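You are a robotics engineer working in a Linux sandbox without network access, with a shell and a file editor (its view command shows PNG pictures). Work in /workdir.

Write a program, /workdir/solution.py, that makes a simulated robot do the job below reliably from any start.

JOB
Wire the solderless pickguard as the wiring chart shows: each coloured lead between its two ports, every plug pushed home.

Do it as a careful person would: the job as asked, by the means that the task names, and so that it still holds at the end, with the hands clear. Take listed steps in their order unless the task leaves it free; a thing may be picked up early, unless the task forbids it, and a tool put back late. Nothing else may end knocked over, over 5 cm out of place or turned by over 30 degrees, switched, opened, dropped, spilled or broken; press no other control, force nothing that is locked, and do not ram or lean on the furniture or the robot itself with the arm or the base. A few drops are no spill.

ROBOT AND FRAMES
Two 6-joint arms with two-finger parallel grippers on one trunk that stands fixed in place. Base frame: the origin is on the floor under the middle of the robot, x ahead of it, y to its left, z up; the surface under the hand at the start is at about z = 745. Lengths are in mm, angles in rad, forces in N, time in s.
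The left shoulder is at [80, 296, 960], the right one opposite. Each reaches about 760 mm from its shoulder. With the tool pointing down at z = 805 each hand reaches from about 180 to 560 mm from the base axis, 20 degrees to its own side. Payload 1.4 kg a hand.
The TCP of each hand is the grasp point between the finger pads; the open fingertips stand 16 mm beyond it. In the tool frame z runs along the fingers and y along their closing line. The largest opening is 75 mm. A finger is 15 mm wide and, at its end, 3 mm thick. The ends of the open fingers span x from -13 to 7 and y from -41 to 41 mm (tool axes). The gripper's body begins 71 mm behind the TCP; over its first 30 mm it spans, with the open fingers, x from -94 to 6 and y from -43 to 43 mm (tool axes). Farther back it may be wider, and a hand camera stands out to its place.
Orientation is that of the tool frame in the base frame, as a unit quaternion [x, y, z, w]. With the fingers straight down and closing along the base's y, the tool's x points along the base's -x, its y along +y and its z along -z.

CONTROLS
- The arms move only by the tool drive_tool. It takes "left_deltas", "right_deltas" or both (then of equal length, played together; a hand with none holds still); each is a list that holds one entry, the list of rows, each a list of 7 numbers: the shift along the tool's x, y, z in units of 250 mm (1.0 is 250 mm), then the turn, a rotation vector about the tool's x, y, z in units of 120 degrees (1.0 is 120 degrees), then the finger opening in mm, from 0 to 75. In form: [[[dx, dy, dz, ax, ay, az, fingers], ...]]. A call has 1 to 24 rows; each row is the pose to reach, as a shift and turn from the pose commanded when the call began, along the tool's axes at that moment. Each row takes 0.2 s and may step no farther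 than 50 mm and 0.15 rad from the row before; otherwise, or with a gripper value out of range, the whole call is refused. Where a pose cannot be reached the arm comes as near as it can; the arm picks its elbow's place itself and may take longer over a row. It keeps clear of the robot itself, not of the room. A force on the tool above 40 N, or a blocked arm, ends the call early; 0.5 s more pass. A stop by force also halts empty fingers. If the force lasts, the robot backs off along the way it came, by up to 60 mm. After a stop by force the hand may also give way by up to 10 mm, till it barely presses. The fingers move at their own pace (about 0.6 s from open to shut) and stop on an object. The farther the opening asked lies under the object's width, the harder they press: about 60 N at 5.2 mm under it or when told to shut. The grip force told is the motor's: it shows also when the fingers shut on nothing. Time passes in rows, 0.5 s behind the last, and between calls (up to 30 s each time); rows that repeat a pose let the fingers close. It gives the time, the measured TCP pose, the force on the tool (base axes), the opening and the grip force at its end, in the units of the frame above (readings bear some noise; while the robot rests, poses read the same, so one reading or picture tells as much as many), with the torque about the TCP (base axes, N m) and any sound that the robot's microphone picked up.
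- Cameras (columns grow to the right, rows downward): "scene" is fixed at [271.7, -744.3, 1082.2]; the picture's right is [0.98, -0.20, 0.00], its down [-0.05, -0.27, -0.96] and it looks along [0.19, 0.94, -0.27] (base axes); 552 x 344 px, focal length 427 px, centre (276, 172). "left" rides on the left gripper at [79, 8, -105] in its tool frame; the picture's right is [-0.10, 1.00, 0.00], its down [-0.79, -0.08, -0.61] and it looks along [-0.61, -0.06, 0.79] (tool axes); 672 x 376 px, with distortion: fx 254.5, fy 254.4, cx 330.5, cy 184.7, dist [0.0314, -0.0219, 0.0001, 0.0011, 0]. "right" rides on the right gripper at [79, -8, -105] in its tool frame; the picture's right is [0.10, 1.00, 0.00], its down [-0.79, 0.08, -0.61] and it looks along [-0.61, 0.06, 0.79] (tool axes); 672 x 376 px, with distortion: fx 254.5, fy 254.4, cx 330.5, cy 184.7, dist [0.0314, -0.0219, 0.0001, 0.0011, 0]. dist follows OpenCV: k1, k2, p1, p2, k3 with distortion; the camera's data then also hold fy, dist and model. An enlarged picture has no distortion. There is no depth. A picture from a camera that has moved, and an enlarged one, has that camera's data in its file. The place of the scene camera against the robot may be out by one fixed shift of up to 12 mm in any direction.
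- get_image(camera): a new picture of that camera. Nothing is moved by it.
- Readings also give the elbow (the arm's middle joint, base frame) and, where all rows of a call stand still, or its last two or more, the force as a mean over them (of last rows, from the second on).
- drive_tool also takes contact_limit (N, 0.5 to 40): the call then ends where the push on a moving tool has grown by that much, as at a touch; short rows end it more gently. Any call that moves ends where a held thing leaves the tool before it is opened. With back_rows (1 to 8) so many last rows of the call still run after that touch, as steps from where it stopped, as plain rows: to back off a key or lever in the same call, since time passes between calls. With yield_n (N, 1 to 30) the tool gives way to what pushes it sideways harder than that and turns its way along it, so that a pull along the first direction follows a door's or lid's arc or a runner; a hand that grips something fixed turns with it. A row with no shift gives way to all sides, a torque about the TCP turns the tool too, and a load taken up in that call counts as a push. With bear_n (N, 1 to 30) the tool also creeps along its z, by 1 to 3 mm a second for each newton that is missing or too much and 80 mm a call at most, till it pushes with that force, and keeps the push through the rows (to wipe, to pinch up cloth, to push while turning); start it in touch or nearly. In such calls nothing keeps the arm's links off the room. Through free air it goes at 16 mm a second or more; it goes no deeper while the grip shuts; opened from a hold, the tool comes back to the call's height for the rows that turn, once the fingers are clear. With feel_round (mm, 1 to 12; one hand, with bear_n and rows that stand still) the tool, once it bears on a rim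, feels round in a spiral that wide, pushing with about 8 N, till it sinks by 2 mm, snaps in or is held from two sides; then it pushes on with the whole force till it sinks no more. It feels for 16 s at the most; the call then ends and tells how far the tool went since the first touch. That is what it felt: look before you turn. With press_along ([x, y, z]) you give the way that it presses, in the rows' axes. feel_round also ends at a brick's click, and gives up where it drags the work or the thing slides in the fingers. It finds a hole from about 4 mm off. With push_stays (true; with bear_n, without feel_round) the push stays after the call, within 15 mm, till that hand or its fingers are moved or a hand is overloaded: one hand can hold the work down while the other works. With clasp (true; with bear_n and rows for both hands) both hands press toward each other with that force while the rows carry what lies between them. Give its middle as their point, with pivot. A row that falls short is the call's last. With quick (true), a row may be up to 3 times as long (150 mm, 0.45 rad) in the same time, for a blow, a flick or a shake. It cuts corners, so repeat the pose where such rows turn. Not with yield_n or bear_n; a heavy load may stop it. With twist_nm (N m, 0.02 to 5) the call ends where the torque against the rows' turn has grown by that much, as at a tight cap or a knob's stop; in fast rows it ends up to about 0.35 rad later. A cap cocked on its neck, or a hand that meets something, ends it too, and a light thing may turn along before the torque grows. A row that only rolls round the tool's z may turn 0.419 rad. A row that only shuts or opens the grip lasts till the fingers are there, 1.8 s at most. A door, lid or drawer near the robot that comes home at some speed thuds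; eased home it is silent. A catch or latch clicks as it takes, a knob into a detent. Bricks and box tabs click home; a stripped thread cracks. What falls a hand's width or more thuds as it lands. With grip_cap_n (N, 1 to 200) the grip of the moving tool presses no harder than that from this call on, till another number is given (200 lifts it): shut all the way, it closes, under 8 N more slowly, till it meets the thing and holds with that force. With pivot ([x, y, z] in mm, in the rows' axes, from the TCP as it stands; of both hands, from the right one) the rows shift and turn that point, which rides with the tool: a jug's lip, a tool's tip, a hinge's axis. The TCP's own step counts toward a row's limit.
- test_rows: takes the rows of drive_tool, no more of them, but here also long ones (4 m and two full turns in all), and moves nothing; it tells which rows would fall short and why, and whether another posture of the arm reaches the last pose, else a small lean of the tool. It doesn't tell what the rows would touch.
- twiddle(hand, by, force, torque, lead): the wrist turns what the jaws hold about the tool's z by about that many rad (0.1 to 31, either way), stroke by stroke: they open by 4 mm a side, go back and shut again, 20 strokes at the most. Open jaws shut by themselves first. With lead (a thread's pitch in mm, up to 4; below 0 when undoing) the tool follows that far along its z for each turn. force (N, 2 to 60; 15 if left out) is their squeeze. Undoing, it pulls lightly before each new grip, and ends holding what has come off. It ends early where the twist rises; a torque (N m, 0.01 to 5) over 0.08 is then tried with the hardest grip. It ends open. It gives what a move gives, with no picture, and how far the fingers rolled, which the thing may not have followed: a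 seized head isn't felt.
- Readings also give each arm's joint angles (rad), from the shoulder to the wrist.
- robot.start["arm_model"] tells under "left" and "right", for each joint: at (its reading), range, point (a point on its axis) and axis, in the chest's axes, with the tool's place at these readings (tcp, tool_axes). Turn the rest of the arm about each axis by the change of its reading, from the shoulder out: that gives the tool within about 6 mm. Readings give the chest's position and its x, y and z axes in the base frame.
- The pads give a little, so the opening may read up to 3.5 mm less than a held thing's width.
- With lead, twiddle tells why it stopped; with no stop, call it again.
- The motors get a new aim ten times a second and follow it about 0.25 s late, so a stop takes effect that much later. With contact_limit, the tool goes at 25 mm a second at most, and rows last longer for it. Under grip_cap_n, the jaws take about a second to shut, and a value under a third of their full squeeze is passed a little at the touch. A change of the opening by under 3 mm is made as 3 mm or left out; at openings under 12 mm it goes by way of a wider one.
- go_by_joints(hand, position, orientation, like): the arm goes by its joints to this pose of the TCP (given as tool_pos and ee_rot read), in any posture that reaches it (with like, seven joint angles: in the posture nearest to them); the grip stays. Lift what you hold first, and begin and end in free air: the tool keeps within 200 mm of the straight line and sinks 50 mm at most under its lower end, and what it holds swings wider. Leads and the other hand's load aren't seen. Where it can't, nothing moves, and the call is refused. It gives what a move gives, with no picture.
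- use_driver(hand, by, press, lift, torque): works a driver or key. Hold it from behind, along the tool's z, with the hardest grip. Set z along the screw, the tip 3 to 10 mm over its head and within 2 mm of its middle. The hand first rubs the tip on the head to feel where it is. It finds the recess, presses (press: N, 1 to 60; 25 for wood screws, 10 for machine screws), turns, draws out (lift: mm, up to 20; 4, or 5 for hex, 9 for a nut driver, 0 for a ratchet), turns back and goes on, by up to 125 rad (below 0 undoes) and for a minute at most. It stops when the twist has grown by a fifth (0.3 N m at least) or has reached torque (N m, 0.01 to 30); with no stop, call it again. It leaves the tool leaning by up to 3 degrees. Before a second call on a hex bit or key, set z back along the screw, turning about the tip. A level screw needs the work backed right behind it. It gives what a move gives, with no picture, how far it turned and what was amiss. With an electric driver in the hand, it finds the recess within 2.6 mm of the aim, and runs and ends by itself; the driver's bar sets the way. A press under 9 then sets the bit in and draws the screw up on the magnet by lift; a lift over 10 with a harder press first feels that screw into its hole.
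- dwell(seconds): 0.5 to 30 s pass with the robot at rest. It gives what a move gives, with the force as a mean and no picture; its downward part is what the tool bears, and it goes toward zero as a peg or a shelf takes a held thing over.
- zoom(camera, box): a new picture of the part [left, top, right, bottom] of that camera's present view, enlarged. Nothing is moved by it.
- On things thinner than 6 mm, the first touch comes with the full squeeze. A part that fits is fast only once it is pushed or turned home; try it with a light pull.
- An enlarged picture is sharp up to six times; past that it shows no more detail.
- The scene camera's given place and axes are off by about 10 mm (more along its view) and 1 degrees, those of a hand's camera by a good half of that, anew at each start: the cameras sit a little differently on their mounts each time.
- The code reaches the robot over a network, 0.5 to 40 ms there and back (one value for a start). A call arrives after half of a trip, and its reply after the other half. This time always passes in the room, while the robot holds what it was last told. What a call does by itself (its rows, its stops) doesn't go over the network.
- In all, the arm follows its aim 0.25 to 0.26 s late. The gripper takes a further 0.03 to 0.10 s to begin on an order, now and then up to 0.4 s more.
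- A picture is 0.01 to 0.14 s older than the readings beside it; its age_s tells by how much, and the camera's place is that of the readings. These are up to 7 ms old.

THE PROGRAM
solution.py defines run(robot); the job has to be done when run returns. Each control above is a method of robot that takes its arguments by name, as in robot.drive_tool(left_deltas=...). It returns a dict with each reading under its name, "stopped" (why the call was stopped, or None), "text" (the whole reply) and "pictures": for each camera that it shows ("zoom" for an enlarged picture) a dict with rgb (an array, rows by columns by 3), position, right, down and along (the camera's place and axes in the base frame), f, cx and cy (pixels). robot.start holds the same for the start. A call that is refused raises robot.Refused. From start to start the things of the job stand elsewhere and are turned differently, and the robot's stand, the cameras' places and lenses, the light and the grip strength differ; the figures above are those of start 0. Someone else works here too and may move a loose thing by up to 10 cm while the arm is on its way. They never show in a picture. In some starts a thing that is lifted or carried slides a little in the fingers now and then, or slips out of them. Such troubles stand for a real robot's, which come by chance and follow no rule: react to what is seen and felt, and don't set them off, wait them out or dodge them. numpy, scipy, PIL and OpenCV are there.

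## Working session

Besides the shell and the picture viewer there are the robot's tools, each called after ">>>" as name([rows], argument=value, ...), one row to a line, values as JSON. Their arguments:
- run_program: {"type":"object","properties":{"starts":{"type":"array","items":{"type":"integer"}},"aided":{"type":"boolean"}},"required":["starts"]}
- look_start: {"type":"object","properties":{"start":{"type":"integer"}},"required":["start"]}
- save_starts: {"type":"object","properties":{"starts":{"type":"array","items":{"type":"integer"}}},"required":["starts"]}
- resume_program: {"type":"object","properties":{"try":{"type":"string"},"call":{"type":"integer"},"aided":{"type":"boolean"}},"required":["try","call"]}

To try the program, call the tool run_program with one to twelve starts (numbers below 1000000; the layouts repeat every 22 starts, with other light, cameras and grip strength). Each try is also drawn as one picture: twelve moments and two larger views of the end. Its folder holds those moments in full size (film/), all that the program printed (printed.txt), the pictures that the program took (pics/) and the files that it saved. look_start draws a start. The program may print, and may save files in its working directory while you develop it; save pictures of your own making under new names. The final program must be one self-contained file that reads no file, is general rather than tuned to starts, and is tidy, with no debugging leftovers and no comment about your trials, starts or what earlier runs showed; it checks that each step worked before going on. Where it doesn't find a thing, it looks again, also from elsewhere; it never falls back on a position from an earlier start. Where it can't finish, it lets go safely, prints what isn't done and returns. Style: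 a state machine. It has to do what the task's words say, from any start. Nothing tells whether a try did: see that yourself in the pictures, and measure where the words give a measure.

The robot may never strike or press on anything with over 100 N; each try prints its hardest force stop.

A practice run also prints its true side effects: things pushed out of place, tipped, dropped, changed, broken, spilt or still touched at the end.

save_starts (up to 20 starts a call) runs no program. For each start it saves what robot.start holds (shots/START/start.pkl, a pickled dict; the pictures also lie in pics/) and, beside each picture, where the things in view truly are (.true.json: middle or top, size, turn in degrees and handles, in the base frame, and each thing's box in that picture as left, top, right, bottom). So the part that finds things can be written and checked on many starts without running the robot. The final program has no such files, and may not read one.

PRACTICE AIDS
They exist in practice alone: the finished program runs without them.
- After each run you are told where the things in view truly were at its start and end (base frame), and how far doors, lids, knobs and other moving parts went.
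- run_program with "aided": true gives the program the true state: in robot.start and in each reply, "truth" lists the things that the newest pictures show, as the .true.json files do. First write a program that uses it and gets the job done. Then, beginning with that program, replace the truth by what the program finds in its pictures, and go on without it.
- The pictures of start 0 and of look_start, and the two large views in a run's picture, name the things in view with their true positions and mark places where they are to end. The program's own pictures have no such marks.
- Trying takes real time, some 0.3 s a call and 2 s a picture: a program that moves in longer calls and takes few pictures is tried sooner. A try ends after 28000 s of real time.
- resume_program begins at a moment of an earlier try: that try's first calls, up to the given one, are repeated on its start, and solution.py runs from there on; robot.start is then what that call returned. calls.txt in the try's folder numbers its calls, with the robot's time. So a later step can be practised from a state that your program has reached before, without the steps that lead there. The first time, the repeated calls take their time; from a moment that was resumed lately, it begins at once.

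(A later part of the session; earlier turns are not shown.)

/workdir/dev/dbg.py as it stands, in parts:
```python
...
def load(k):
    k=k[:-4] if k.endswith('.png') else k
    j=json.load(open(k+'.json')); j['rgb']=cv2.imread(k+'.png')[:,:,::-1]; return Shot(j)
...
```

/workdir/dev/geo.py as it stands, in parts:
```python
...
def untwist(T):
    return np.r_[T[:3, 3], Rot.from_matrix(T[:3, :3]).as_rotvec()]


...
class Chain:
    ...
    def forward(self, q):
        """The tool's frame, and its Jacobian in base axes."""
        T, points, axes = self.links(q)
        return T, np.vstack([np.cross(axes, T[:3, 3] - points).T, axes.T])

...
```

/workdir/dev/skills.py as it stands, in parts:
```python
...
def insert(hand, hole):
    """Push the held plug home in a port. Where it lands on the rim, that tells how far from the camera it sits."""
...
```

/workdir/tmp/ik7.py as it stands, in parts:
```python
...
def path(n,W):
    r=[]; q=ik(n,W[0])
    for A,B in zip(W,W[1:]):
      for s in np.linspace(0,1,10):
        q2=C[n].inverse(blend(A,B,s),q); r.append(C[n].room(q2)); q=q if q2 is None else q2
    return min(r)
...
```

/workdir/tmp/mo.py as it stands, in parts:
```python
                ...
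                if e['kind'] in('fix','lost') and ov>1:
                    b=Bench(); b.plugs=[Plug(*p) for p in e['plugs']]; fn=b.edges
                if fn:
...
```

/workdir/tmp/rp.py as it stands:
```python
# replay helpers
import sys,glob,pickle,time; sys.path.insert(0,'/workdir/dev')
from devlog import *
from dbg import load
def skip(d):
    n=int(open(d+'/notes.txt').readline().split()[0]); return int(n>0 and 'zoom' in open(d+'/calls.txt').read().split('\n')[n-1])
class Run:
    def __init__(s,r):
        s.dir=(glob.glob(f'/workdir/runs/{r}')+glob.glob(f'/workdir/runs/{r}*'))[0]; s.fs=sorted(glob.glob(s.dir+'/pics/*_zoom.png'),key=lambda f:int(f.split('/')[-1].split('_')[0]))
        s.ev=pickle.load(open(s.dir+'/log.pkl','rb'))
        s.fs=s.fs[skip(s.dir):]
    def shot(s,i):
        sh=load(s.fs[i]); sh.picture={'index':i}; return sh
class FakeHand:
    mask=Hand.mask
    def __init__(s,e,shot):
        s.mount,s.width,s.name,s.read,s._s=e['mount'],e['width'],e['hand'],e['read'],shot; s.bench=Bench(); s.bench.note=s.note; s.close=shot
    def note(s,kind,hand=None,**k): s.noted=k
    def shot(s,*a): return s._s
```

View /workdir/tmp/m.png

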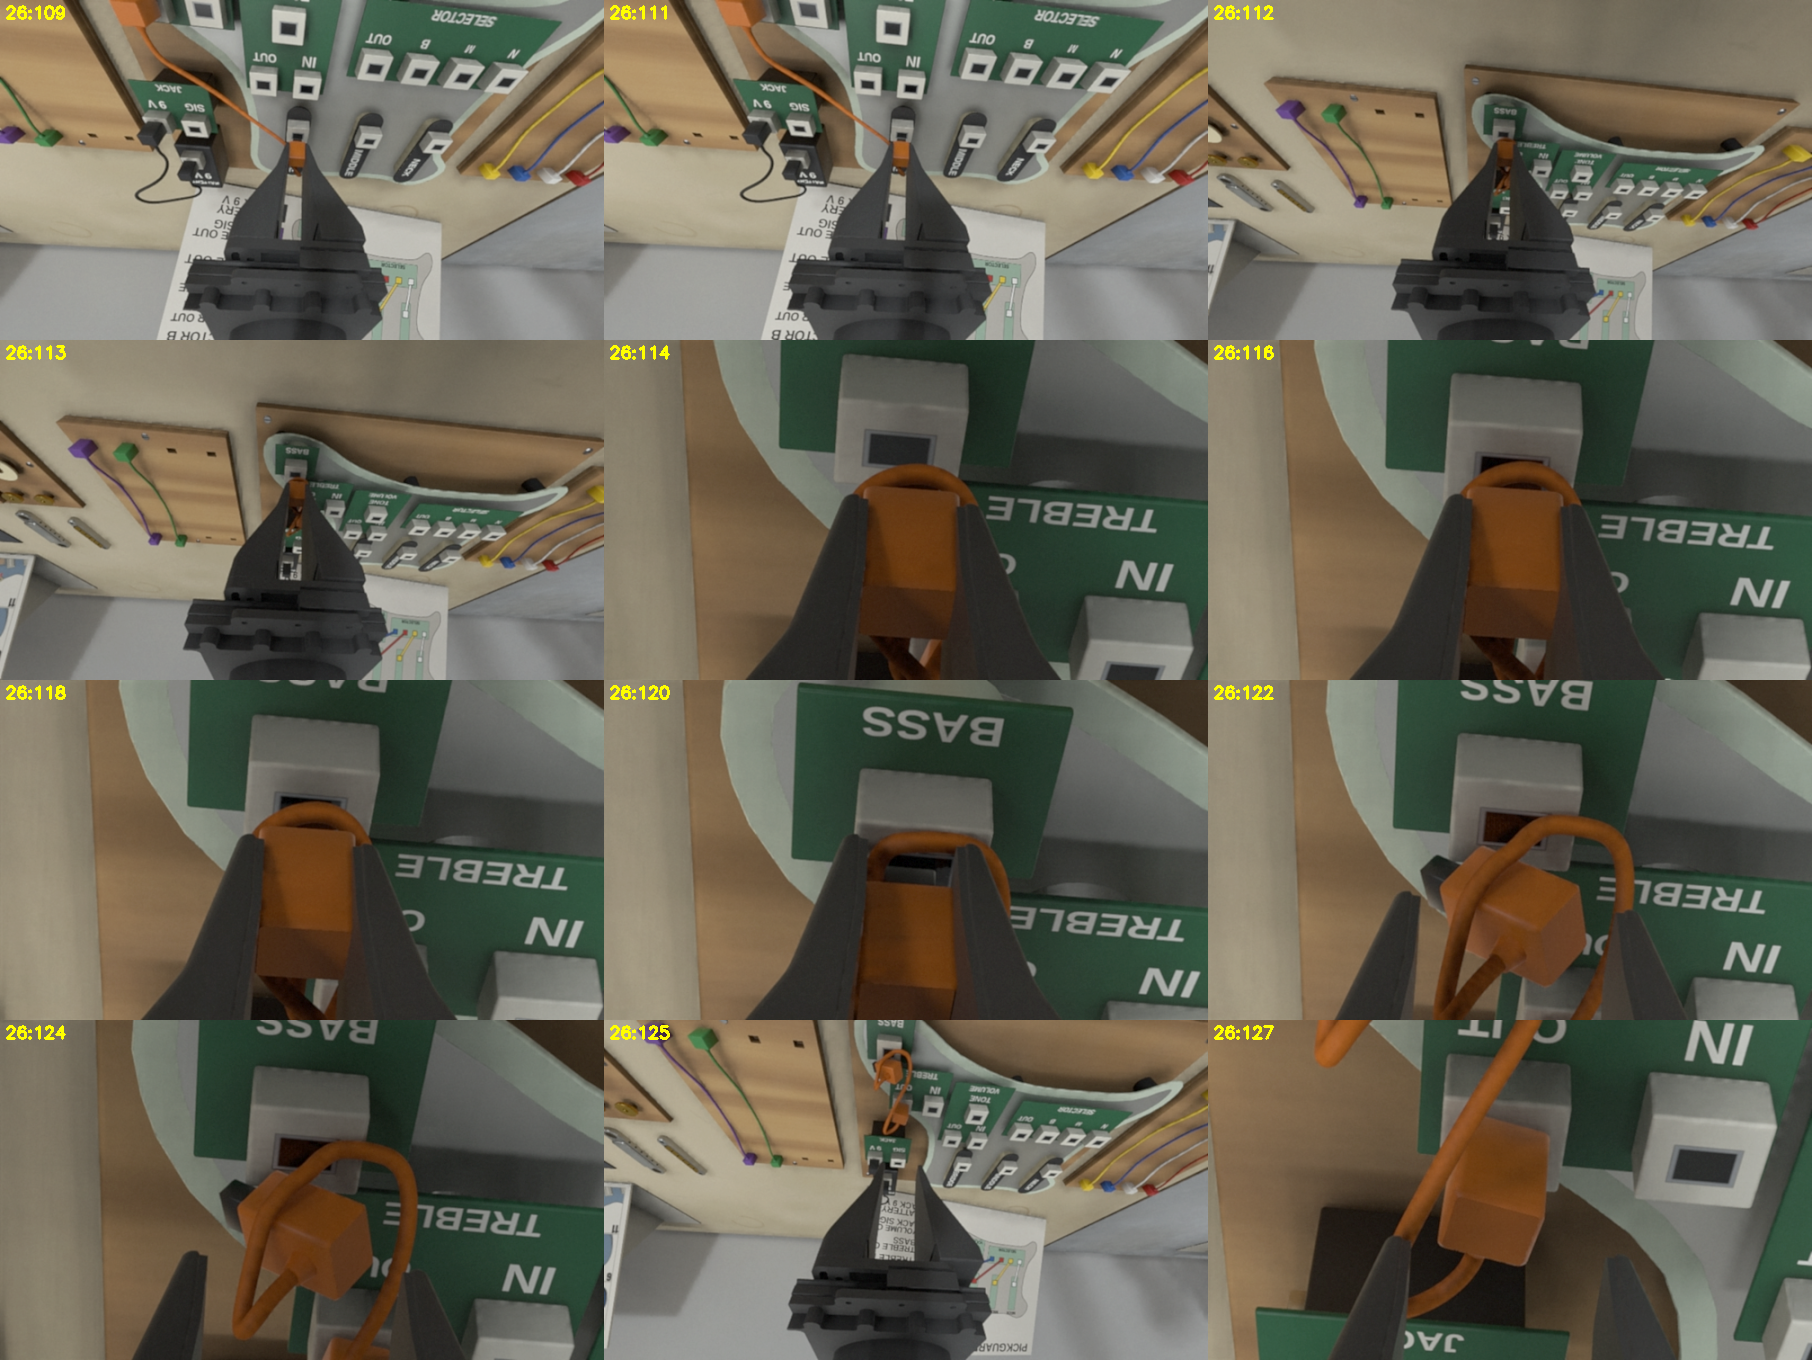

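```bash
cd /workdir/tmp; sed -i "s/for p in e\['plugs'\]\]; fn=b.edges/for p in e['plugs'] if p[2]]; fn=b.edges/" mo.py; RUN=031 GAMMA=.8 python mo.py 3 0.9 2 17:18,19,20,22,23,24,26,27,28
```

```text
(no output)
```

View /workdir/tmp/m.png

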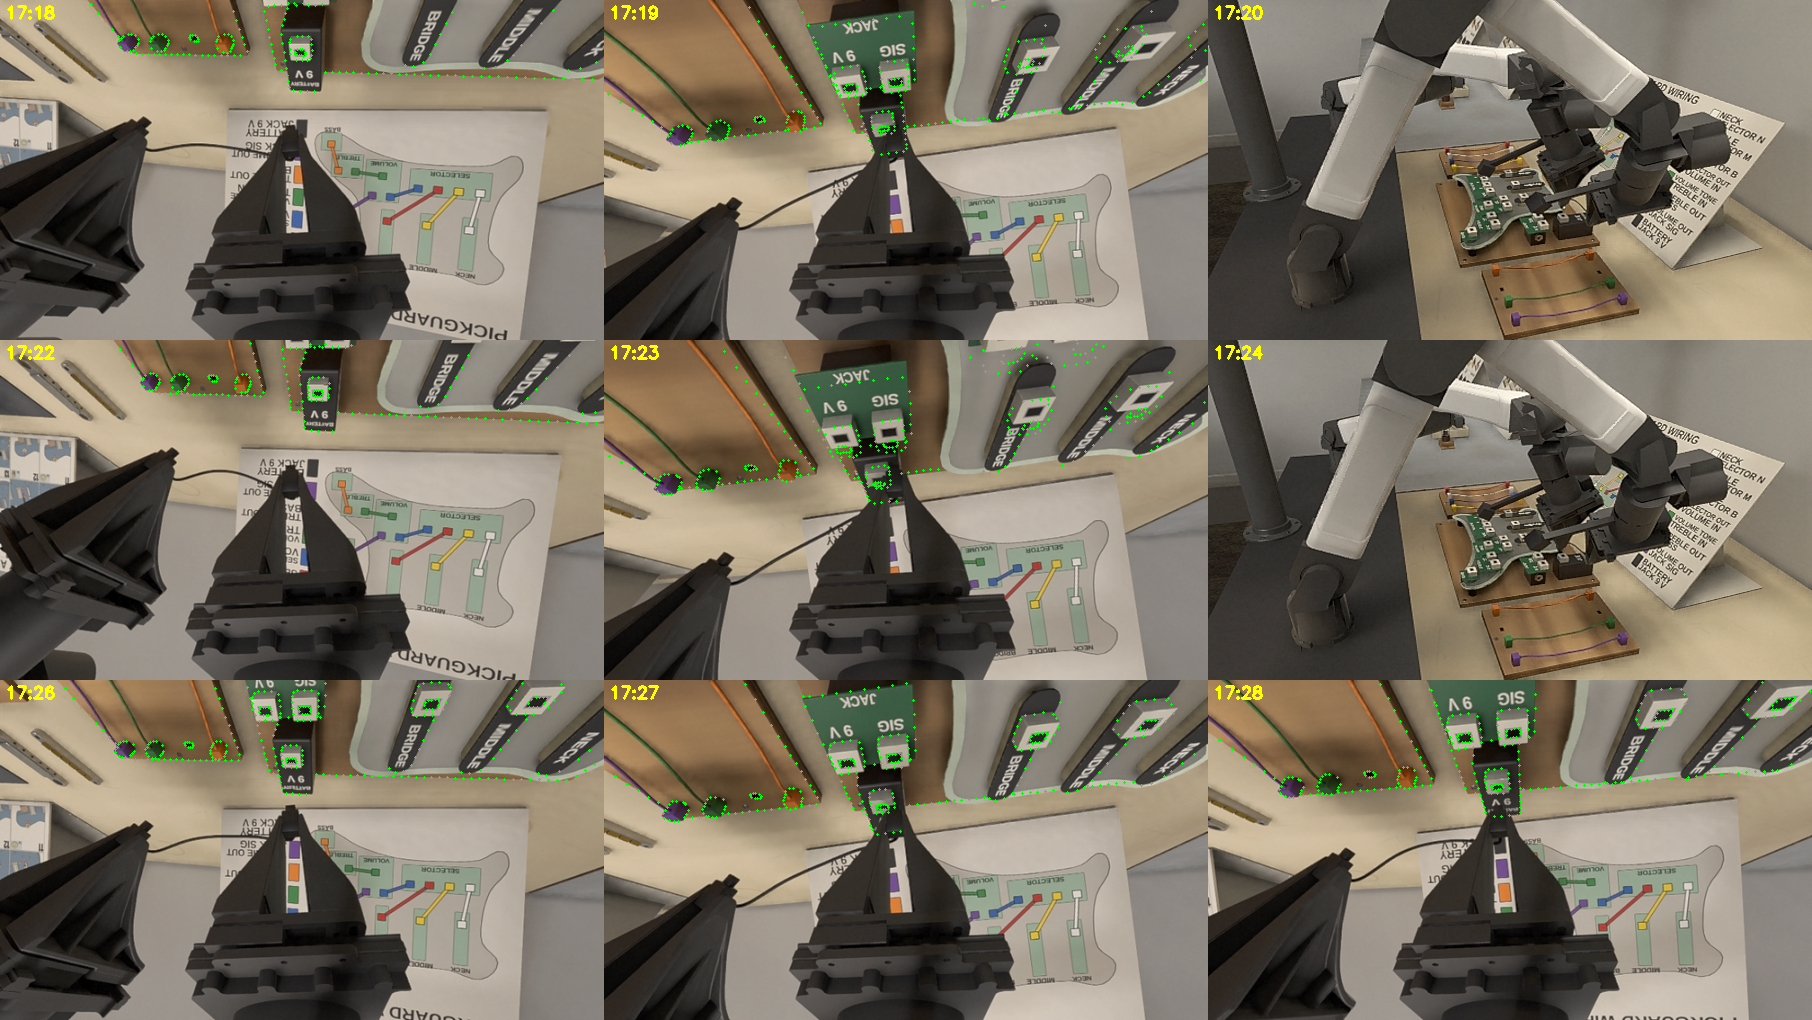

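```bash
cd /workdir/tmp; cat rp.py | head -30; python - <<'E'
import pickle,numpy as np,sys
sys.path.insert(0,'/workdir/dev')
from machine import *
np.set_printoptions(precision=2,suppress=True,linewidth=200)
snaps=pickle.load(open('/workdir/runs/031_start17/snaps.pkl','rb'))
s,_=pickle.loads(snaps[35]); base=s['base']; ch=s['hands'][0]['chain']
E0=None
for e in pickle.load(open('/workdir/runs/031_start17/log.pkl','rb')):
    if e['n']<=130 and e.get('hand')=='left' and e['kind'] in('fix',):
        T=e['camera']@inv(e['mount']); err=untwist(inv(base@e['read'])@T)
        J=ch.forward(e['joints'])[1]; R=e['read'][:3,:3]
        w=np.r_[R@err[:3],R@err[3:]]
        print(e['n'],e['joints'],'err base',w[:3],np.degrees(w[3:]),'share %.2f'%e['share'],e['count'],'dq',np.degrees(np.linalg.lstsq(J*np.array([1,1,1,200,200,200])[:,None],w*np.array([1,1,1,200,200,200]),rcond=1e-2)[0]))
E
```

```text
# replay helpers
import sys,glob,pickle,time; sys.path.insert(0,'/workdir/dev')
from devlog import *
from dbg import load
def skip(d):
    n=int(open(d+'/notes.txt').readline().split()[0]); return int(n>0 and 'zoom' in open(d+'/calls.txt').read().split('\n')[n-1])
class Run:
    def __init__(s,r):
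        s.dir=(glob.glob(f'/workdir/runs/{r}')+glob.glob(f'/workdir/runs/{r}*'))[0]; s.fs=sorted(glob.glob(s.dir+'/pics/*_zoom.png'),key=lambda f:int(f.split('/')[-1].split('_')[0]))
        s.ev=pickle.load(open(s.dir+'/log.pkl','rb'))
        s.fs=s.fs[skip(s.dir):]
    def shot(s,i):
        sh=load(s.fs[i]); sh.picture={'index':i}; return sh
class FakeHand:
    mask=Hand.mask
    def __init__(s,e,shot):
        s.mount,s.width,s.name,s.read,s._s=e['mount'],e['width'],e['hand'],e['read'],shot; s.bench=Bench(); s.bench.note=s.note; s.close=shot
    def note(s,kind,hand=None,**k): s.noted=k
    def shot(s,*a): return s._s
8 [0.37 0.1  1.79 1.12 1.56 0.42] err base [ 2.08 -7.69  2.6 ] [ 3.47  2.11 -1.28] share 0.75 1747 dq [ 2.62  4.03 -5.13  4.33  2.6   1.01]
38 [0.84 0.88 0.93 0.82 1.74 0.87] err base [ 7.69 -2.28 -7.09] [ 5.18  0.33 -0.34] share 0.93 387 dq [  0.5    7.72 -13.89  10.03   2.86  -1.43]
46 [0.85 0.89 0.92 0.85 1.72 0.89] err base [ 11.02 -10.58   4.44] [ 3.48 -1.14 -0.63] share 0.95 391 dq [  0.79   7.75 -15.81   9.72   2.86  -1.34]
54 [0.85 0.89 0.95 0.85 1.73 0.89] err base [ 6.09 -3.83 -7.09] [ 5.08  0.29 -0.75] share 0.91 614 dq [  0.72   7.64 -13.6    9.73   2.82  -1.42]
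56 [0.9  1.19 0.5  1.1  1.86 0.89] err base [  0.06   7.99 -18.22] [ 7.13  2.04 -0.87] share 0.87 613 dq [  0.31  16.82 -30.5   20.07   2.5   -1.57]
58 [0.9  1.24 0.41 1.13 1.86 0.89] err base [ 4.31  4.03 -7.23] [ 5.1   0.33 -0.74] share 0.88 627 dq [  0.24  19.87 -38.92  22.8    2.56  -1.57]
61 [0.9  1.32 0.3  1.19 1.87 0.9 ] err base [-0.62  5.86 -7.51] [ 5.24  0.39 -1.13] share 0.81 650 dq [ 0.5   0.41  0.77  1.07  2.53 -1.88]
72 [0.6  0.43 1.75 0.32 1.42 0.78] err base [ 6.22 -6.03 -9.13] [4.48 1.11 0.14] share 0.92 647 dq [ 1.32  4.18 -6.34  5.71  3.33 -0.66]
92 [0.57 0.45 1.89 0.07 1.34 0.79] err base [ 6.1  -8.25 -9.87] [4.4  1.12 0.09] share 0.87 615 dq [ 1.58  3.74 -6.1   5.88  3.41 -0.85]
94 [0.97 1.13 0.65 1.05 1.85 0.95] err base [ 9.11  0.41 -5.08] [ 5.3   0.01 -0.82] share 0.91 704 dq [  0.08  12.17 -23.22  14.94   2.61  -1.71]
97 [0.97 1.1  0.74 1.   1.87 0.97] err base [ 7.28 -1.65 -5.1 ] [ 5.35  0.09 -1.03] share 0.80 883 dq [  0.33  10.65 -20.12  13.47   2.59  -1.61]
107 [0.97 1.1  0.77 0.96 1.87 0.97] err base [ 7.64 -1.68 -3.36] [ 5.28  0.01 -1.12] share 0.81 823 dq [  0.31   9.85 -18.97  12.96   2.58  -1.75]
```

```bash
cd /workdir/tmp; grep -n "=====\|standing\|push" ../runs/031_start14/notes.txt | awk -F: '$1>500' | cut -d: -f2- | cut -c1-170 | tail -52
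```

```text
713 t911.9 r     standing ('green', 1, 'TREBLE IN') [-57.02 -81.71  58.76] up [ 0.25 -4.49] yaw 0 share 0.79 162 [299]
713 t911.9 ===== CHOOSE None ['SELECTOR OUT', 'VOLUME IN'] real 1895 cpu 83
713 t911.9 ===== PRESS green ['SELECTOR OUT', 'VOLUME IN'] real 1895 cpu 83
716 t913.1 r     standing ('green', 1, 'TREBLE IN') [-57.02 -81.68  58.72] up [ 0.31 -4.63] yaw 0 share 0.81 162 [301]
724 t922.6 r      push depth=19.0 force=19.6 snapped=True
727 t927.1 ===== CHOOSE green ['SELECTOR OUT', 'VOLUME IN'] real 1918 cpu 83
727 t927.1 ===== CHECK None ['SELECTOR OUT', 'VOLUME IN'] real 1918 cpu 83
732 t929.8 r     standing ('yellow', 1, 'SELECTOR M') [-37.    70.86  56.5 ] up [0.12 0.8 ] yaw 1 share 0.77 179 [306]
733 t929.8 r     standing ('yellow', 1, 'MIDDLE') [19.98 32.14 56.71] up [ 0.06 -0.64] yaw 0 share 0.67 162 [307]
734 t929.8 r     standing ('blue', 1, 'SELECTOR OUT') [-37.    15.    57.06] up [-0.03 -0.16] yaw -0 share 0.77 179 [308]
735 t929.8 r     standing ('blue', 1, 'VOLUME IN') [-20.03 -23.79  57.02] up [-0.1  -0.02] yaw 1 share 0.66 179 [309]
736 t929.8 r     standing ('white', 1, 'SELECTOR N') [-37.01  99.02  56.3 ] up [0.38 0.39] yaw 1 share 0.56 179 [310]
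737 t929.8 r     standing ('white', 1, 'NECK') [19.56 90.11 57.21] up [ 0.1  -0.24] yaw 4 share 0.65 179 [311]
738 t929.8 r     standing ('red', 1, 'SELECTOR B') [-37.01  43.03  56.7 ] up [-0.04  0.09] yaw 1 share 0.68 179 [312]
739 t929.8 r     standing ('red', 1, 'BRIDGE') [ 20.   -26.04  56.66] up [-0.01 -0.16] yaw 0 share 0.78 27 [313]
744 t933.5 r     standing ('orange', 1, 'TREBLE OUT') [ -57.02 -108.94   57.05] up [-0.3  -0.07] yaw 1 share 0.76 179 [316]
745 t933.5 r     standing ('orange', 1, 'BASS') [-101.02 -122.92   56.91] up [-0.01 -0.19] yaw 1 share 0.84 179 [317]
746 t933.5 r     standing ('black', 1, 'JACK 9V') [  21.95 -133.9    56.78] up [ 0.06 -0.48] yaw 1 share 0.64 179 [318]
747 t933.5 r     standing ('black', 1, 'BATTERY') [  63.79 -120.49   56.98] up [0.05 1.38] yaw -2 share 0.56 179 [319]
748 t933.5 r     standing ('green', 1, 'TREBLE IN') [-56.84 -81.42  59.29] up [ 0.15 -4.6 ] yaw -1 share 0.72 179 [320]
749 t933.5 r     standing ('green', 1, 'VOLUME TONE') [-53.   -38.07  56.98] up [-0.   -0.19] yaw 0 share 0.57 179 [321]
750 t933.5 r     standing ('purple', 1, 'JACK SIG') [  21.97 -106.11   57.1 ] up [-0.04 -0.05] yaw 1 share 0.78 179 [322]
751 t933.5 r     standing ('purple', 1, 'VOLUME OUT') [-20.03 -51.96  57.12] up [-0.08  0.09] yaw 1 share 0.55 179 [323]
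756 t937.5 r     standing ('red', 1, 'BRIDGE') [ 19.99 -26.07  57.12] up [-0.35 -0.08] yaw 0 share 0.64 179 [326]
761 t940.7 r     standing ('green', 1, 'TREBLE IN') [-56.96 -81.16  59.06] up [ 0.08 -5.72] yaw -0 share 0.72 162 [329]
761 t940.7 ===== CHOOSE None ['SELECTOR OUT', 'VOLUME IN'] real 1959 cpu 87
761 t940.7 ===== PRESS green ['SELECTOR OUT', 'VOLUME IN'] real 1959 cpu 87
764 t941.8 r     standing ('green', 1, 'TREBLE IN') [-56.92 -81.18  58.98] up [ 0.12 -5.62] yaw -0 share 0.70 162 [331]
770 t949.2 r      push depth=19.0 force=19.7 snapped=True
773 t953.7 ===== CHOOSE green ['SELECTOR OUT', 'VOLUME IN'] real 1983 cpu 87
773 t953.7 ===== CHECK None ['SELECTOR OUT', 'VOLUME IN'] real 1983 cpu 87
778 t956.4 r     standing ('yellow', 1, 'SELECTOR M') [-37.    70.87  56.39] up [0.17 0.81] yaw 1 share 0.69 179 [335]
779 t956.4 r     standing ('yellow', 1, 'MIDDLE') [19.97 32.13 56.67] up [ 0.1  -0.68] yaw 1 share 0.72 162 [336]
780 t956.4 r     standing ('blue', 1, 'SELECTOR OUT') [-37.    14.99  56.84] up [-0.03 -0.16] yaw 0 share 0.72 179 [337]
781 t956.4 r     standing ('blue', 1, 'VOLUME IN') [-20.03 -23.84  57.07] up [-0.12  0.09] yaw 1 share 0.68 179 [338]
782 t956.4 r     standing ('white', 1, 'SELECTOR N') [-37.01  99.02  56.3 ] up [0.38 0.47] yaw 1 share 0.58 179 [339]
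783 t956.4 r     standing ('white', 1, 'NECK') [19.81 90.14 56.79] up [0.14 0.03] yaw 2 share 0.61 179 [340]
784 t956.4 r     standing ('red', 1, 'SELECTOR B') [-37.01  43.03  56.74] up [-0.05  0.12] yaw 1 share 0.68 179 [341]
785 t956.4 r     standing ('red', 1, 'BRIDGE') [ 20.   -26.08  56.64] up [-0.01 -0.19] yaw 0 share 0.83 29 [342]
790 t960.1 r     standing ('orange', 1, 'TREBLE OUT') [ -57.02 -108.95   57.05] up [-0.26 -0.16] yaw 1 share 0.83 179 [345]
791 t960.1 r     standing ('orange', 1, 'BASS') [-101.02 -122.93   56.84] up [ 0.02 -0.22] yaw 1 share 0.85 179 [346]
792 t960.1 r     standing ('black', 1, 'JACK 9V') [  21.95 -133.9    56.74] up [ 0.08 -0.5 ] yaw 1 share 0.66 179 [347]
793 t960.1 r     standing ('black', 1, 'BATTERY') [  63.99 -120.52   56.85] up [ 0.01 -0.92] yaw 0 share 0.42 179 [348]
794 t960.1 r     standing ('green', 1, 'TREBLE IN') [-57.   -81.55  58.47] up [ 0.13 -0.25] yaw 1 share 0.72 179 [349]
795 t960.1 r     standing ('green', 1, 'VOLUME TONE') [-53.   -38.14  57.08] up [ 0.01 -0.15] yaw 0 share 0.54 179 [350]
796 t960.1 r     standing ('purple', 1, 'JACK SIG') [  21.97 -106.1    57.18] up [-0.06 -0.03] yaw 1 share 0.74 179 [351]
797 t960.1 r     standing ('purple', 1, 'VOLUME OUT') [-20.05 -51.96  57.2 ] up [-0.07 -0.01] yaw 1 share 0.55 179 [352]
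802 t964.0 r     standing ('red', 1, 'BRIDGE') [ 19.88 -25.94  57.22] up [-0.22 -1.15] yaw 2 share 0.59 162 [355]
807 t967.0 r     standing ('green', 1, 'TREBLE IN') [-57.   -81.49  57.97] up [ 0.15 -0.32] yaw 0 share 0.59 179 [358]
807 t967.0 ===== FINISH None ['SELECTOR OUT', 'VOLUME IN'] real 2022 cpu 90
```

```bash
cd /workdir/tmp; RUN=031 GAMMA=.8 python mo.py 3 0.9 0 14:156,164,165,167,169,298,299,329,344,349,358,357
```

```text
(no output)
```

View /workdir/tmp/m.png

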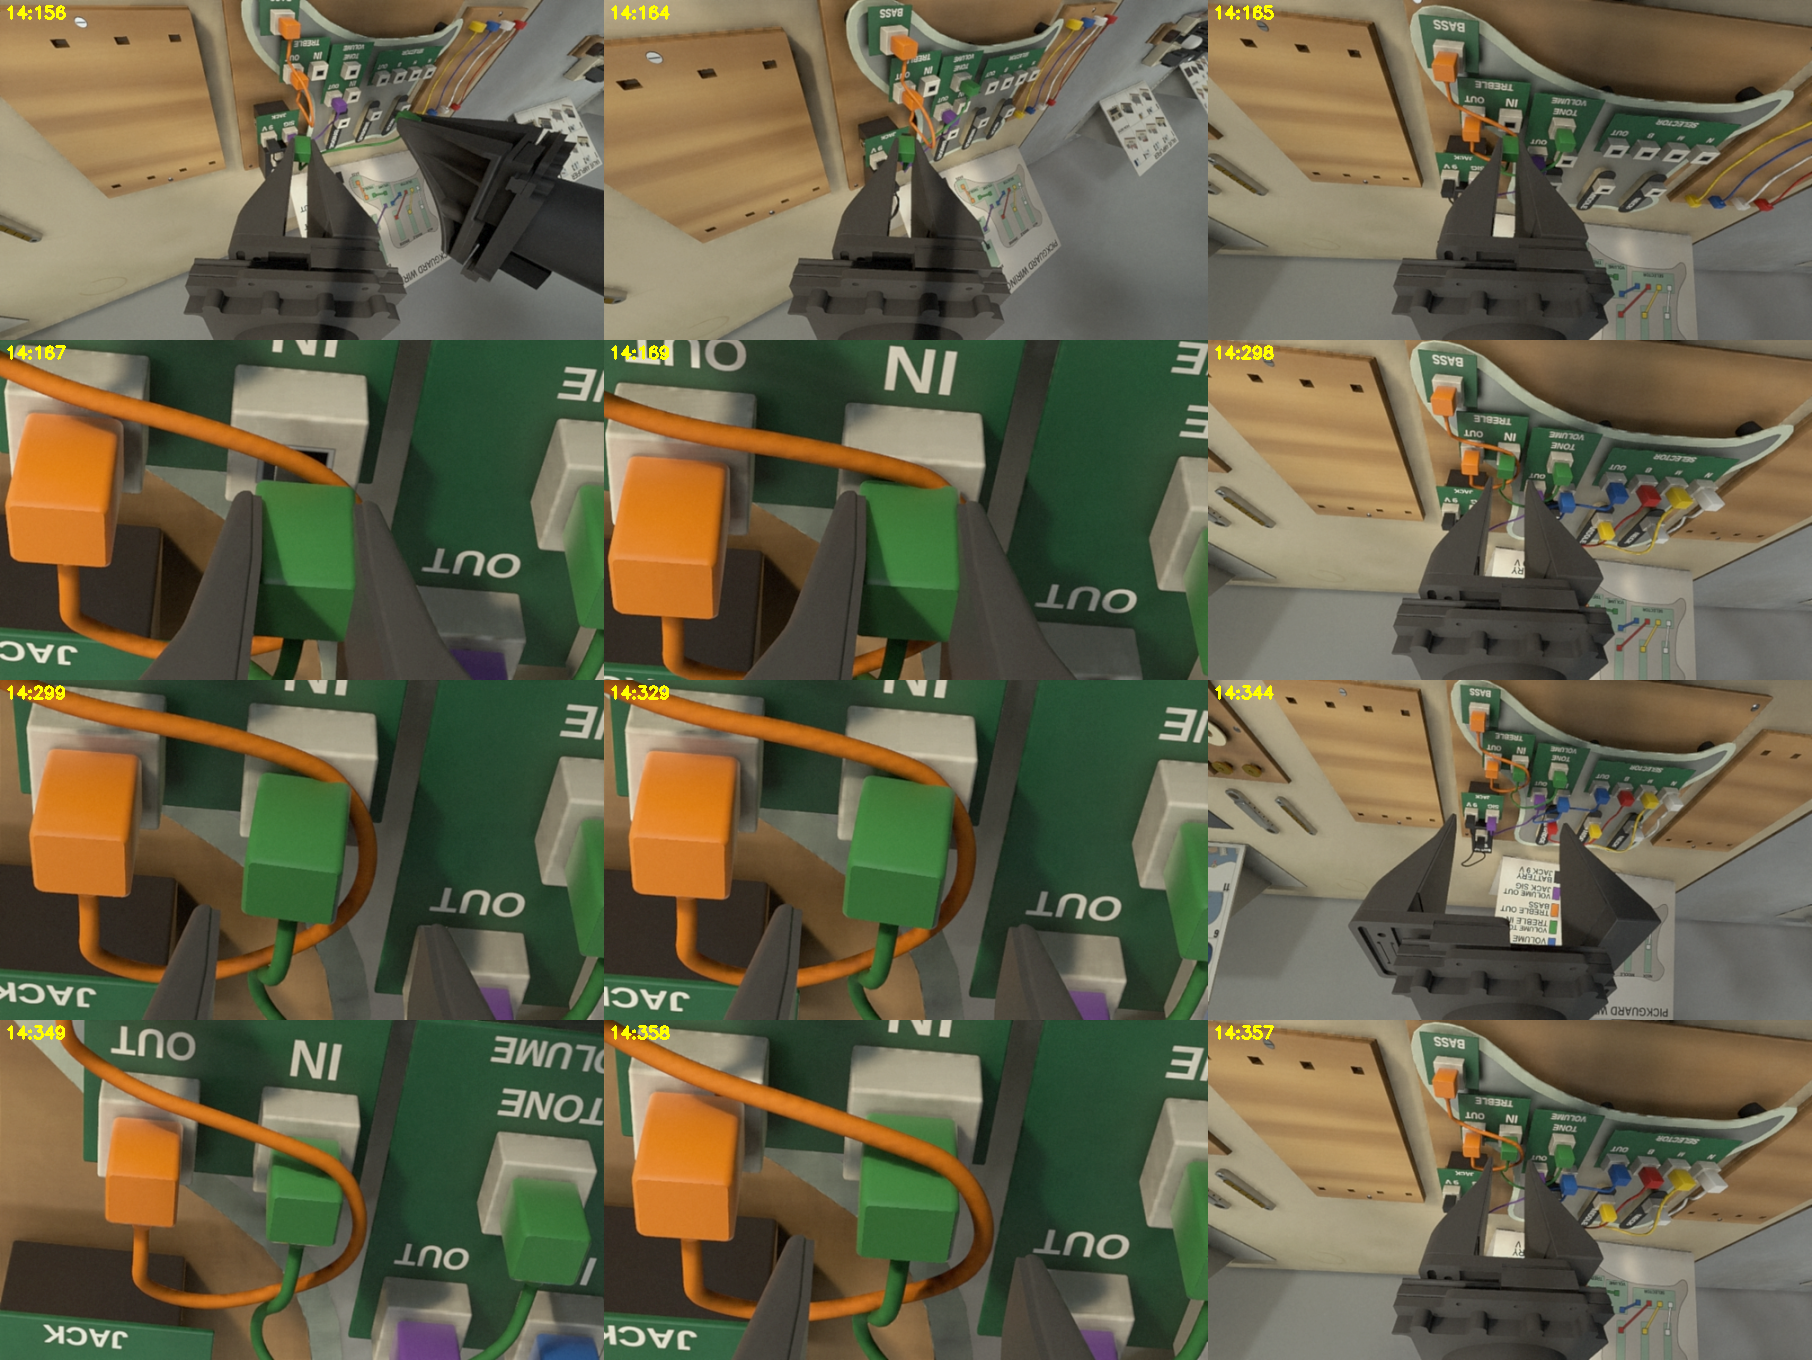

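```bash
cd /workdir; ls runs | tr '\n' ' '; echo; cat tmp/pl2.py; python tmp/pl2.py; cat tmp/ov.py tmp/wk.py
```

```text
002_start1 003_start0 004_start0 005_start0 005_start8 006_start0 007_start0 008_start0 009_start0 010_start0 011_start0 012_start0 013_start0 014_start0 015_start0 016_start0 017_start0 018_start0 019_start0 020_start0 021_start0 022_start0 023_start13 023_start19 023_start4 023_start6 024_start0 024_start1 024_start13 024_start14 024_start15 024_start17 024_start19 024_start3 024_start4 024_start5 024_start6 024_start7 026_start13 027_start13 027_start6 028_start20 030_start10 030_start11 030_start12 030_start14 030_start16 030_start17 030_start18 030_start2 030_start20 030_start21 030_start6 030_start9 031_start14 031_start17 031_start21 031_start23 031_start24 031_start25 031_start26 031_start27 031_start31 031_start32 031_start37 031_start41 
import sys,pickle,time; sys.path.insert(0,'/workdir/dev')
import plan
from machine import *
class Rb: start=pickle.load(open('shots/0/start.pkl','rb'))
for x,y in ((420,45),(470,-5),(470,45),(470,-105),(420,-105),(370,45),(470,-55),(370,-55),(370,-5),(420,95),(470,95),(370,95),(370,-105)):
    b=Bench(); b.base=inv(shift(x,y,739)); b.hands=[Hand(Rb,n,b) for n in('left','right')]
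    P=Planner(b); o=P.order(); print(x,y,o,[round(h.room(pointing((-45,190*h.side,220),5)),2) for h in b.hands],[round(P.nearest_hand(np.array([-75,yy,51]))[1].room(pointing((-75,yy,170),15)),2) for yy in(40,-90)],'look',[[round(h.room(pointing((a,c*h.side,z),12)),2) for a,c,z in PLUG_LOOKOUTS] for h in b.hands])
    taken=frozenset();out=[]
    for col in o:
        s=col+' '
        p=P.first_ports(col,taken,*map(P.ports_for,b.hands))
        s+='/'.join(f'{a}@{P.lean[h,a]}' for h,a in zip(b.hands,p))
        final=set(p)==set(CHART[col]); k=max((0,1),key=lambda i:(in_line(p[1-i],p[i]),(b.hands[i].side==outward(col))!=final)); h2=b.hands[1-k]
        for sw in np.radians((0,20,40)):
            rm=[h2.room(shift(*(HOLES[p[k]]+(-APART*np.sin(sw),APART*h2.side*np.cos(sw),z)))@turn('x',-t*h2.side)@inv(upright_hold(P.lean[h2,p[1-k]]))) for z,t in((80,26),(50,32))]
            if min(rm)>.08: break
        rm+=[b.hands[k].room(shift(*(HOLES[p[k]]+75*UP))@turn('x',12*h2.side)@inv(upright_hold(P.lean[b.hands[k],p[k]])))]
        if min(rm)<0.05 or sw: s+=f' [WAIT {np.degrees(sw):.0f} {np.round(rm,2)}]'
        while set(p)!=set(CHART[col]):
            n=P.walks(CHART[col],taken)[p][1]; k=int(n[0]==p[0]); l,h=P.mover(p[k],n[k]); s+=f' [{p[k]}>{n[k]} {h.name[0]}{l}]'; p=n
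            if set(p)==set(CHART[col]): s+=' over %.2f detour %.2f'%tuple(h.room(shift(*(HOLES[p[1-k]]+(8,d*outward(col),50)))@inv(upright_hold(l))) for d in (0,100))
        out.append(s); taken|=set(CHART[col])
    print('    ','\n     '.join(x for x in out if '[' in x or 'NONE' in x))
420 45 ['white', 'yellow', 'red', 'black', 'orange', 'purple', 'green', 'blue'] [np.float64(0.34), np.float64(0.29)] [np.float64(0.65), np.float64(0.6)] look [[np.float64(0.62), np.float64(0.47), np.float64(0.56), np.float64(0.53)], [np.float64(0.61), np.float64(0.44), np.float64(0.52), np.float64(0.41)]]
     white NECK@12/BRIDGE@12 [BRIDGE>SELECTOR N l12] over 0.66 detour 0.74
470 -5 ['black', 'orange', 'purple', 'green', 'white', 'yellow', 'red', 'blue'] [np.float64(0.23), np.float64(0.24)] [np.float64(0.53), np.float64(0.62)] look [[np.float64(0.6), np.float64(0.46), np.float64(0.45), np.float64(0.4)], [np.float64(0.6), np.float64(0.47), np.float64(0.46), np.float64(0.41)]]
     black VOLUME OUT@16/BATTERY@12 [VOLUME OUT>JACK 9V r12] over 0.15 detour 0.46
470 45 ['white', 'yellow', 'red', 'black', 'orange', 'purple', 'green', 'blue'] [np.float64(0.26), np.float64(0.2)] [np.float64(0.61), np.float64(0.55)] look [[np.float64(0.6), np.float64(0.48), np.float64(0.47), np.float64(0.47)], [np.float64(0.59), np.float64(0.44), np.float64(0.42), np.float64(0.31)]]
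     white NECK@12/SELECTOR OUT@16 [SELECTOR OUT>SELECTOR N l12] over 0.53 detour 0.62
     yellow MIDDLE@12/VOLUME IN@12 [VOLUME IN>SELECTOR M l12] over 0.42 detour 0.58
     black VOLUME OUT@12/BATTERY@16 [VOLUME OUT>JACK 9V r12] over -1.00 detour 0.39
470 -105 ['black', 'orange', 'purple', 'green', 'white', 'yellow', 'red', 'blue'] [np.float64(0.1), np.float64(0.27)] [np.float64(0.58), np.float64(0.71)] look [[np.float64(0.57), np.float64(0.37), np.float64(0.35), np.float64(0.02)], [np.float64(0.59), np.float64(0.5), np.float64(0.48), np.float64(0.53)]]
     black SELECTOR M@12/BRIDGE@12 [SELECTOR M>BATTERY r12] [BRIDGE>JACK 9V r12] over 0.46 detour 0.49
     orange SELECTOR M@12/BRIDGE@12 [SELECTOR M>TREBLE OUT r12] [BRIDGE>BASS r12] over 0.77 detour 0.80
     purple SELECTOR B@16/VOLUME OUT@12 [SELECTOR B>JACK SIG r12] over 0.66 detour 0.73
     green SELECTOR OUT@20/TREBLE IN@12 [SELECTOR OUT>VOLUME TONE r12] over 0.76 detour 0.80
420 -105 ['black', 'orange', 'purple', 'green', 'white', 'yellow', 'red', 'blue'] [np.float64(0.23), np.float64(0.35)] [np.float64(0.63), np.float64(0.73)] look [[np.float64(0.59), np.float64(0.4), np.float64(0.47), np.float64(0.26)], [np.float64(0.61), np.float64(0.47), np.float64(0.56), np.float64(0.58)]]
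     black NECK@12/BRIDGE@12 [NECK>BATTERY r12] [BRIDGE>JACK 9V r12] over 0.63 detour 0.65
     orange VOLUME IN@24/TREBLE OUT@12 [VOLUME IN>BASS r12] over 0.84 detour 0.85
     purple VOLUME IN@24/JACK SIG@12 [VOLUME IN>VOLUME OUT r12] over 0.72 detour 0.75
370 45 ['white', 'yellow', 'red', 'black', 'orange', 'purple', 'green', 'blue'] [np.float64(0.37), np.float64(0.35)] [np.float64(0.67), np.float64(0.63)] look [[np.float64(0.59), np.float64(0.42), np.float64(0.61), np.float64(0.56)], [np.float64(0.59), np.float64(0.43), np.float64(0.58), np.float64(0.46)]]
     
470 -55 ['black', 'orange', 'purple', 'green', 'white', 'yellow', 'red', 'blue'] [np.float64(0.19), np.float64(0.26)] [np.float64(0.49), np.float64(0.67)] look [[np.float64(0.59), np.float64(0.43), np.float64(0.41), np.float64(0.28)], [np.float64(0.6), np.float64(0.49), np.float64(0.48), np.float64(0.48)]]
     black SELECTOR B@12/BRIDGE@12 [SELECTOR B>BATTERY r12] [BRIDGE>JACK 9V r12] over 0.39 detour 0.49
     orange VOLUME TONE@20/TREBLE OUT@12 [VOLUME TONE>BASS r12] over 0.74 detour 0.79
     purple VOLUME TONE@20/JACK SIG@12 [VOLUME TONE>VOLUME OUT r12] over 0.56 detour 0.63
370 -55 ['black', 'orange', 'purple', 'green', 'white', 'yellow', 'red', 'blue'] [np.float64(0.34), np.float64(0.37)] [np.float64(0.59), np.float64(0.71)] look [[np.float64(0.59), np.float64(0.42), np.float64(0.57), np.float64(0.45)], [np.float64(0.59), np.float64(0.42), np.float64(0.61), np.float64(0.57)]]
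     black BRIDGE@12/BATTERY@12 [BRIDGE>JACK 9V r12] over 0.71 detour 0.76
370 -5 ['black', 'orange', 'purple', 'green', 'white', 'yellow', 'red', 'blue'] [np.float64(0.36), np.float64(0.37)] [np.float64(0.62), np.float64(0.68)] look [[np.float64(0.59), np.float64(0.43), np.float64(0.59), np.float64(0.51)], [np.float64(0.59), np.float64(0.43), np.float64(0.6), np.float64(0.52)]]
     black BRIDGE@12/BATTERY@12 [BRIDGE>JACK 9V r12] over 0.66 detour 0.75
420 95 ['white', 'yellow', 'red', 'black', 'orange', 'purple', 'green', 'blue'] [np.float64(0.35), np.float64(0.25)] [np.float64(0.7), np.float64(0.54)] look [[np.float64(0.61), np.float64(0.47), np.float64(0.56), np.float64(0.57)], [np.float64(0.6), np.float64(0.41), np.float64(0.48), np.float64(0.29)]]
     white NECK@12/SELECTOR OUT@16 [SELECTOR OUT>SELECTOR N l12] over 0.71 detour 0.75
     yellow MIDDLE@12/VOLUME IN@12 [VOLUME IN>SELECTOR M l12] over 0.65 detour 0.74
470 95 ['white', 'yellow', 'red', 'black', 'orange', 'purple', 'green', 'blue'] [np.float64(0.27), np.float64(0.12)] [np.float64(0.66), np.float64(0.47)] look [[np.float64(0.59), np.float64(0.49), np.float64(0.48), np.float64(0.52)], [np.float64(0.57), np.float64(0.39), np.float64(0.36), np.float64(0.12)]]
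     white BRIDGE@12/TREBLE IN@12 [TREBLE IN>NECK l12] [BRIDGE>SELECTOR N l12] over 0.59 detour 0.64
     yellow MIDDLE@12/VOLUME TONE@12 [VOLUME TONE>SELECTOR M l12] over 0.52 detour 0.62
     red SELECTOR B@12/VOLUME TONE@12 [VOLUME TONE>BRIDGE l12] over 0.68 detour 0.75
370 95 ['white', 'yellow', 'red', 'black', 'orange', 'purple', 'green', 'blue'] [np.float64(0.38), np.float64(0.31)] [np.float64(0.71), np.float64(0.58)] look [[np.float64(0.59), np.float64(0.41), np.float64(0.61), np.float64(0.59)], [np.float64(0.59), np.float64(0.41), np.float64(0.54), np.float64(0.37)]]
     white NECK@12/BRIDGE@12 [BRIDGE>SELECTOR N l12] over 0.79 detour 0.83
370 -105 ['black', 'orange', 'purple', 'green', 'white', 'yellow', 'red', 'blue'] [np.float64(0.3), np.float64(0.38)] [np.float64(0.65), np.float64(0.73)] look [[np.float64(0.59), np.float64(0.4), np.float64(0.53), np.float64(0.35)], [np.float64(0.59), np.float64(0.41), np.float64(0.61), np.float64(0.59)]]
     black BRIDGE@24/BATTERY@12 [BRIDGE>JACK 9V r12] over 0.75 detour 0.76
     orange VOLUME TONE@12/TREBLE OUT@12 [VOLUME TONE>BASS r12] over 0.86 detour 0.81
# ov.py RUN : first CHECK wide pictures of each start
import sys,glob,re,subprocess,os
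args=[]
for f in sorted(glob.glob(f'/workdir/runs/{sys.argv[1]}_*/notes.txt')):
    L=open(f).read().split('\n'); i=[k for k,l in enumerate(L) if '== CHECK' in l]
    if not i or (len(sys.argv)>2 and f.split('/')[-2].split('start')[1] not in sys.argv[2:]): continue
    fx=[l for l in L[i[0]:] if '  fix' in l]
    p=[]
    for yy in(40,-90):
        c=[l for l in fx if abs(float(re.search(r'fix \[(.*?)\]',l)[1].split()[1])-yy)<6 and float(re.search(r'fix \[(.*?)\]',l)[1].split()[2])>160][:1]
        p+=[re.search(r'\[(\d+)\] w',l)[1] for l in c]
    args.append(f.split('/')[-2]+':'+','.join(p))
print(args)
subprocess.run(['python','mo.py','4','1.5','0',*args],env=dict(os.environ,CROP='200,20,470,230',GAMMA='.8'))
# wk.py RUN : first line-up picture of each walked insertion
import sys,glob,re,subprocess,os
args=[]
for f in sorted(glob.glob(f'/workdir/runs/{sys.argv[1]}_*/notes.txt')):
    L=open(f).read().split('\n'); prev=None; want=False; p=[]
    for k,l in enumerate(L):
        m=re.search(r'===== (\w+) (\w+)',l)
        if m: want=m[1]=='SEAT' and prev=='WALK'; prev=m[1]
        if want and ' held ' in l: p.append(re.search(r'\[(\d+)\]$',l)[1]); want=False
    if p: args.append(f.split('/')[-2]+':'+','.join(p))
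print(args)
subprocess.run(['python','mo.py','6','.6','0',*args],env=dict(os.environ,CROP='110,0,560,378',GAMMA='.6'))
```

```bash
cd /workdir/tmp; python ov.py 031 21 14 27 32 41 25 31 24 37 23
```

```text
['031_start14:274,284', '031_start21:270,280', '031_start23:232,242', '031_start24:231,241', '031_start25:261,271', '031_start27:303,313', '031_start31:296,306', '031_start32:252,262', '031_start37:243,253', '031_start41:235,245']
```

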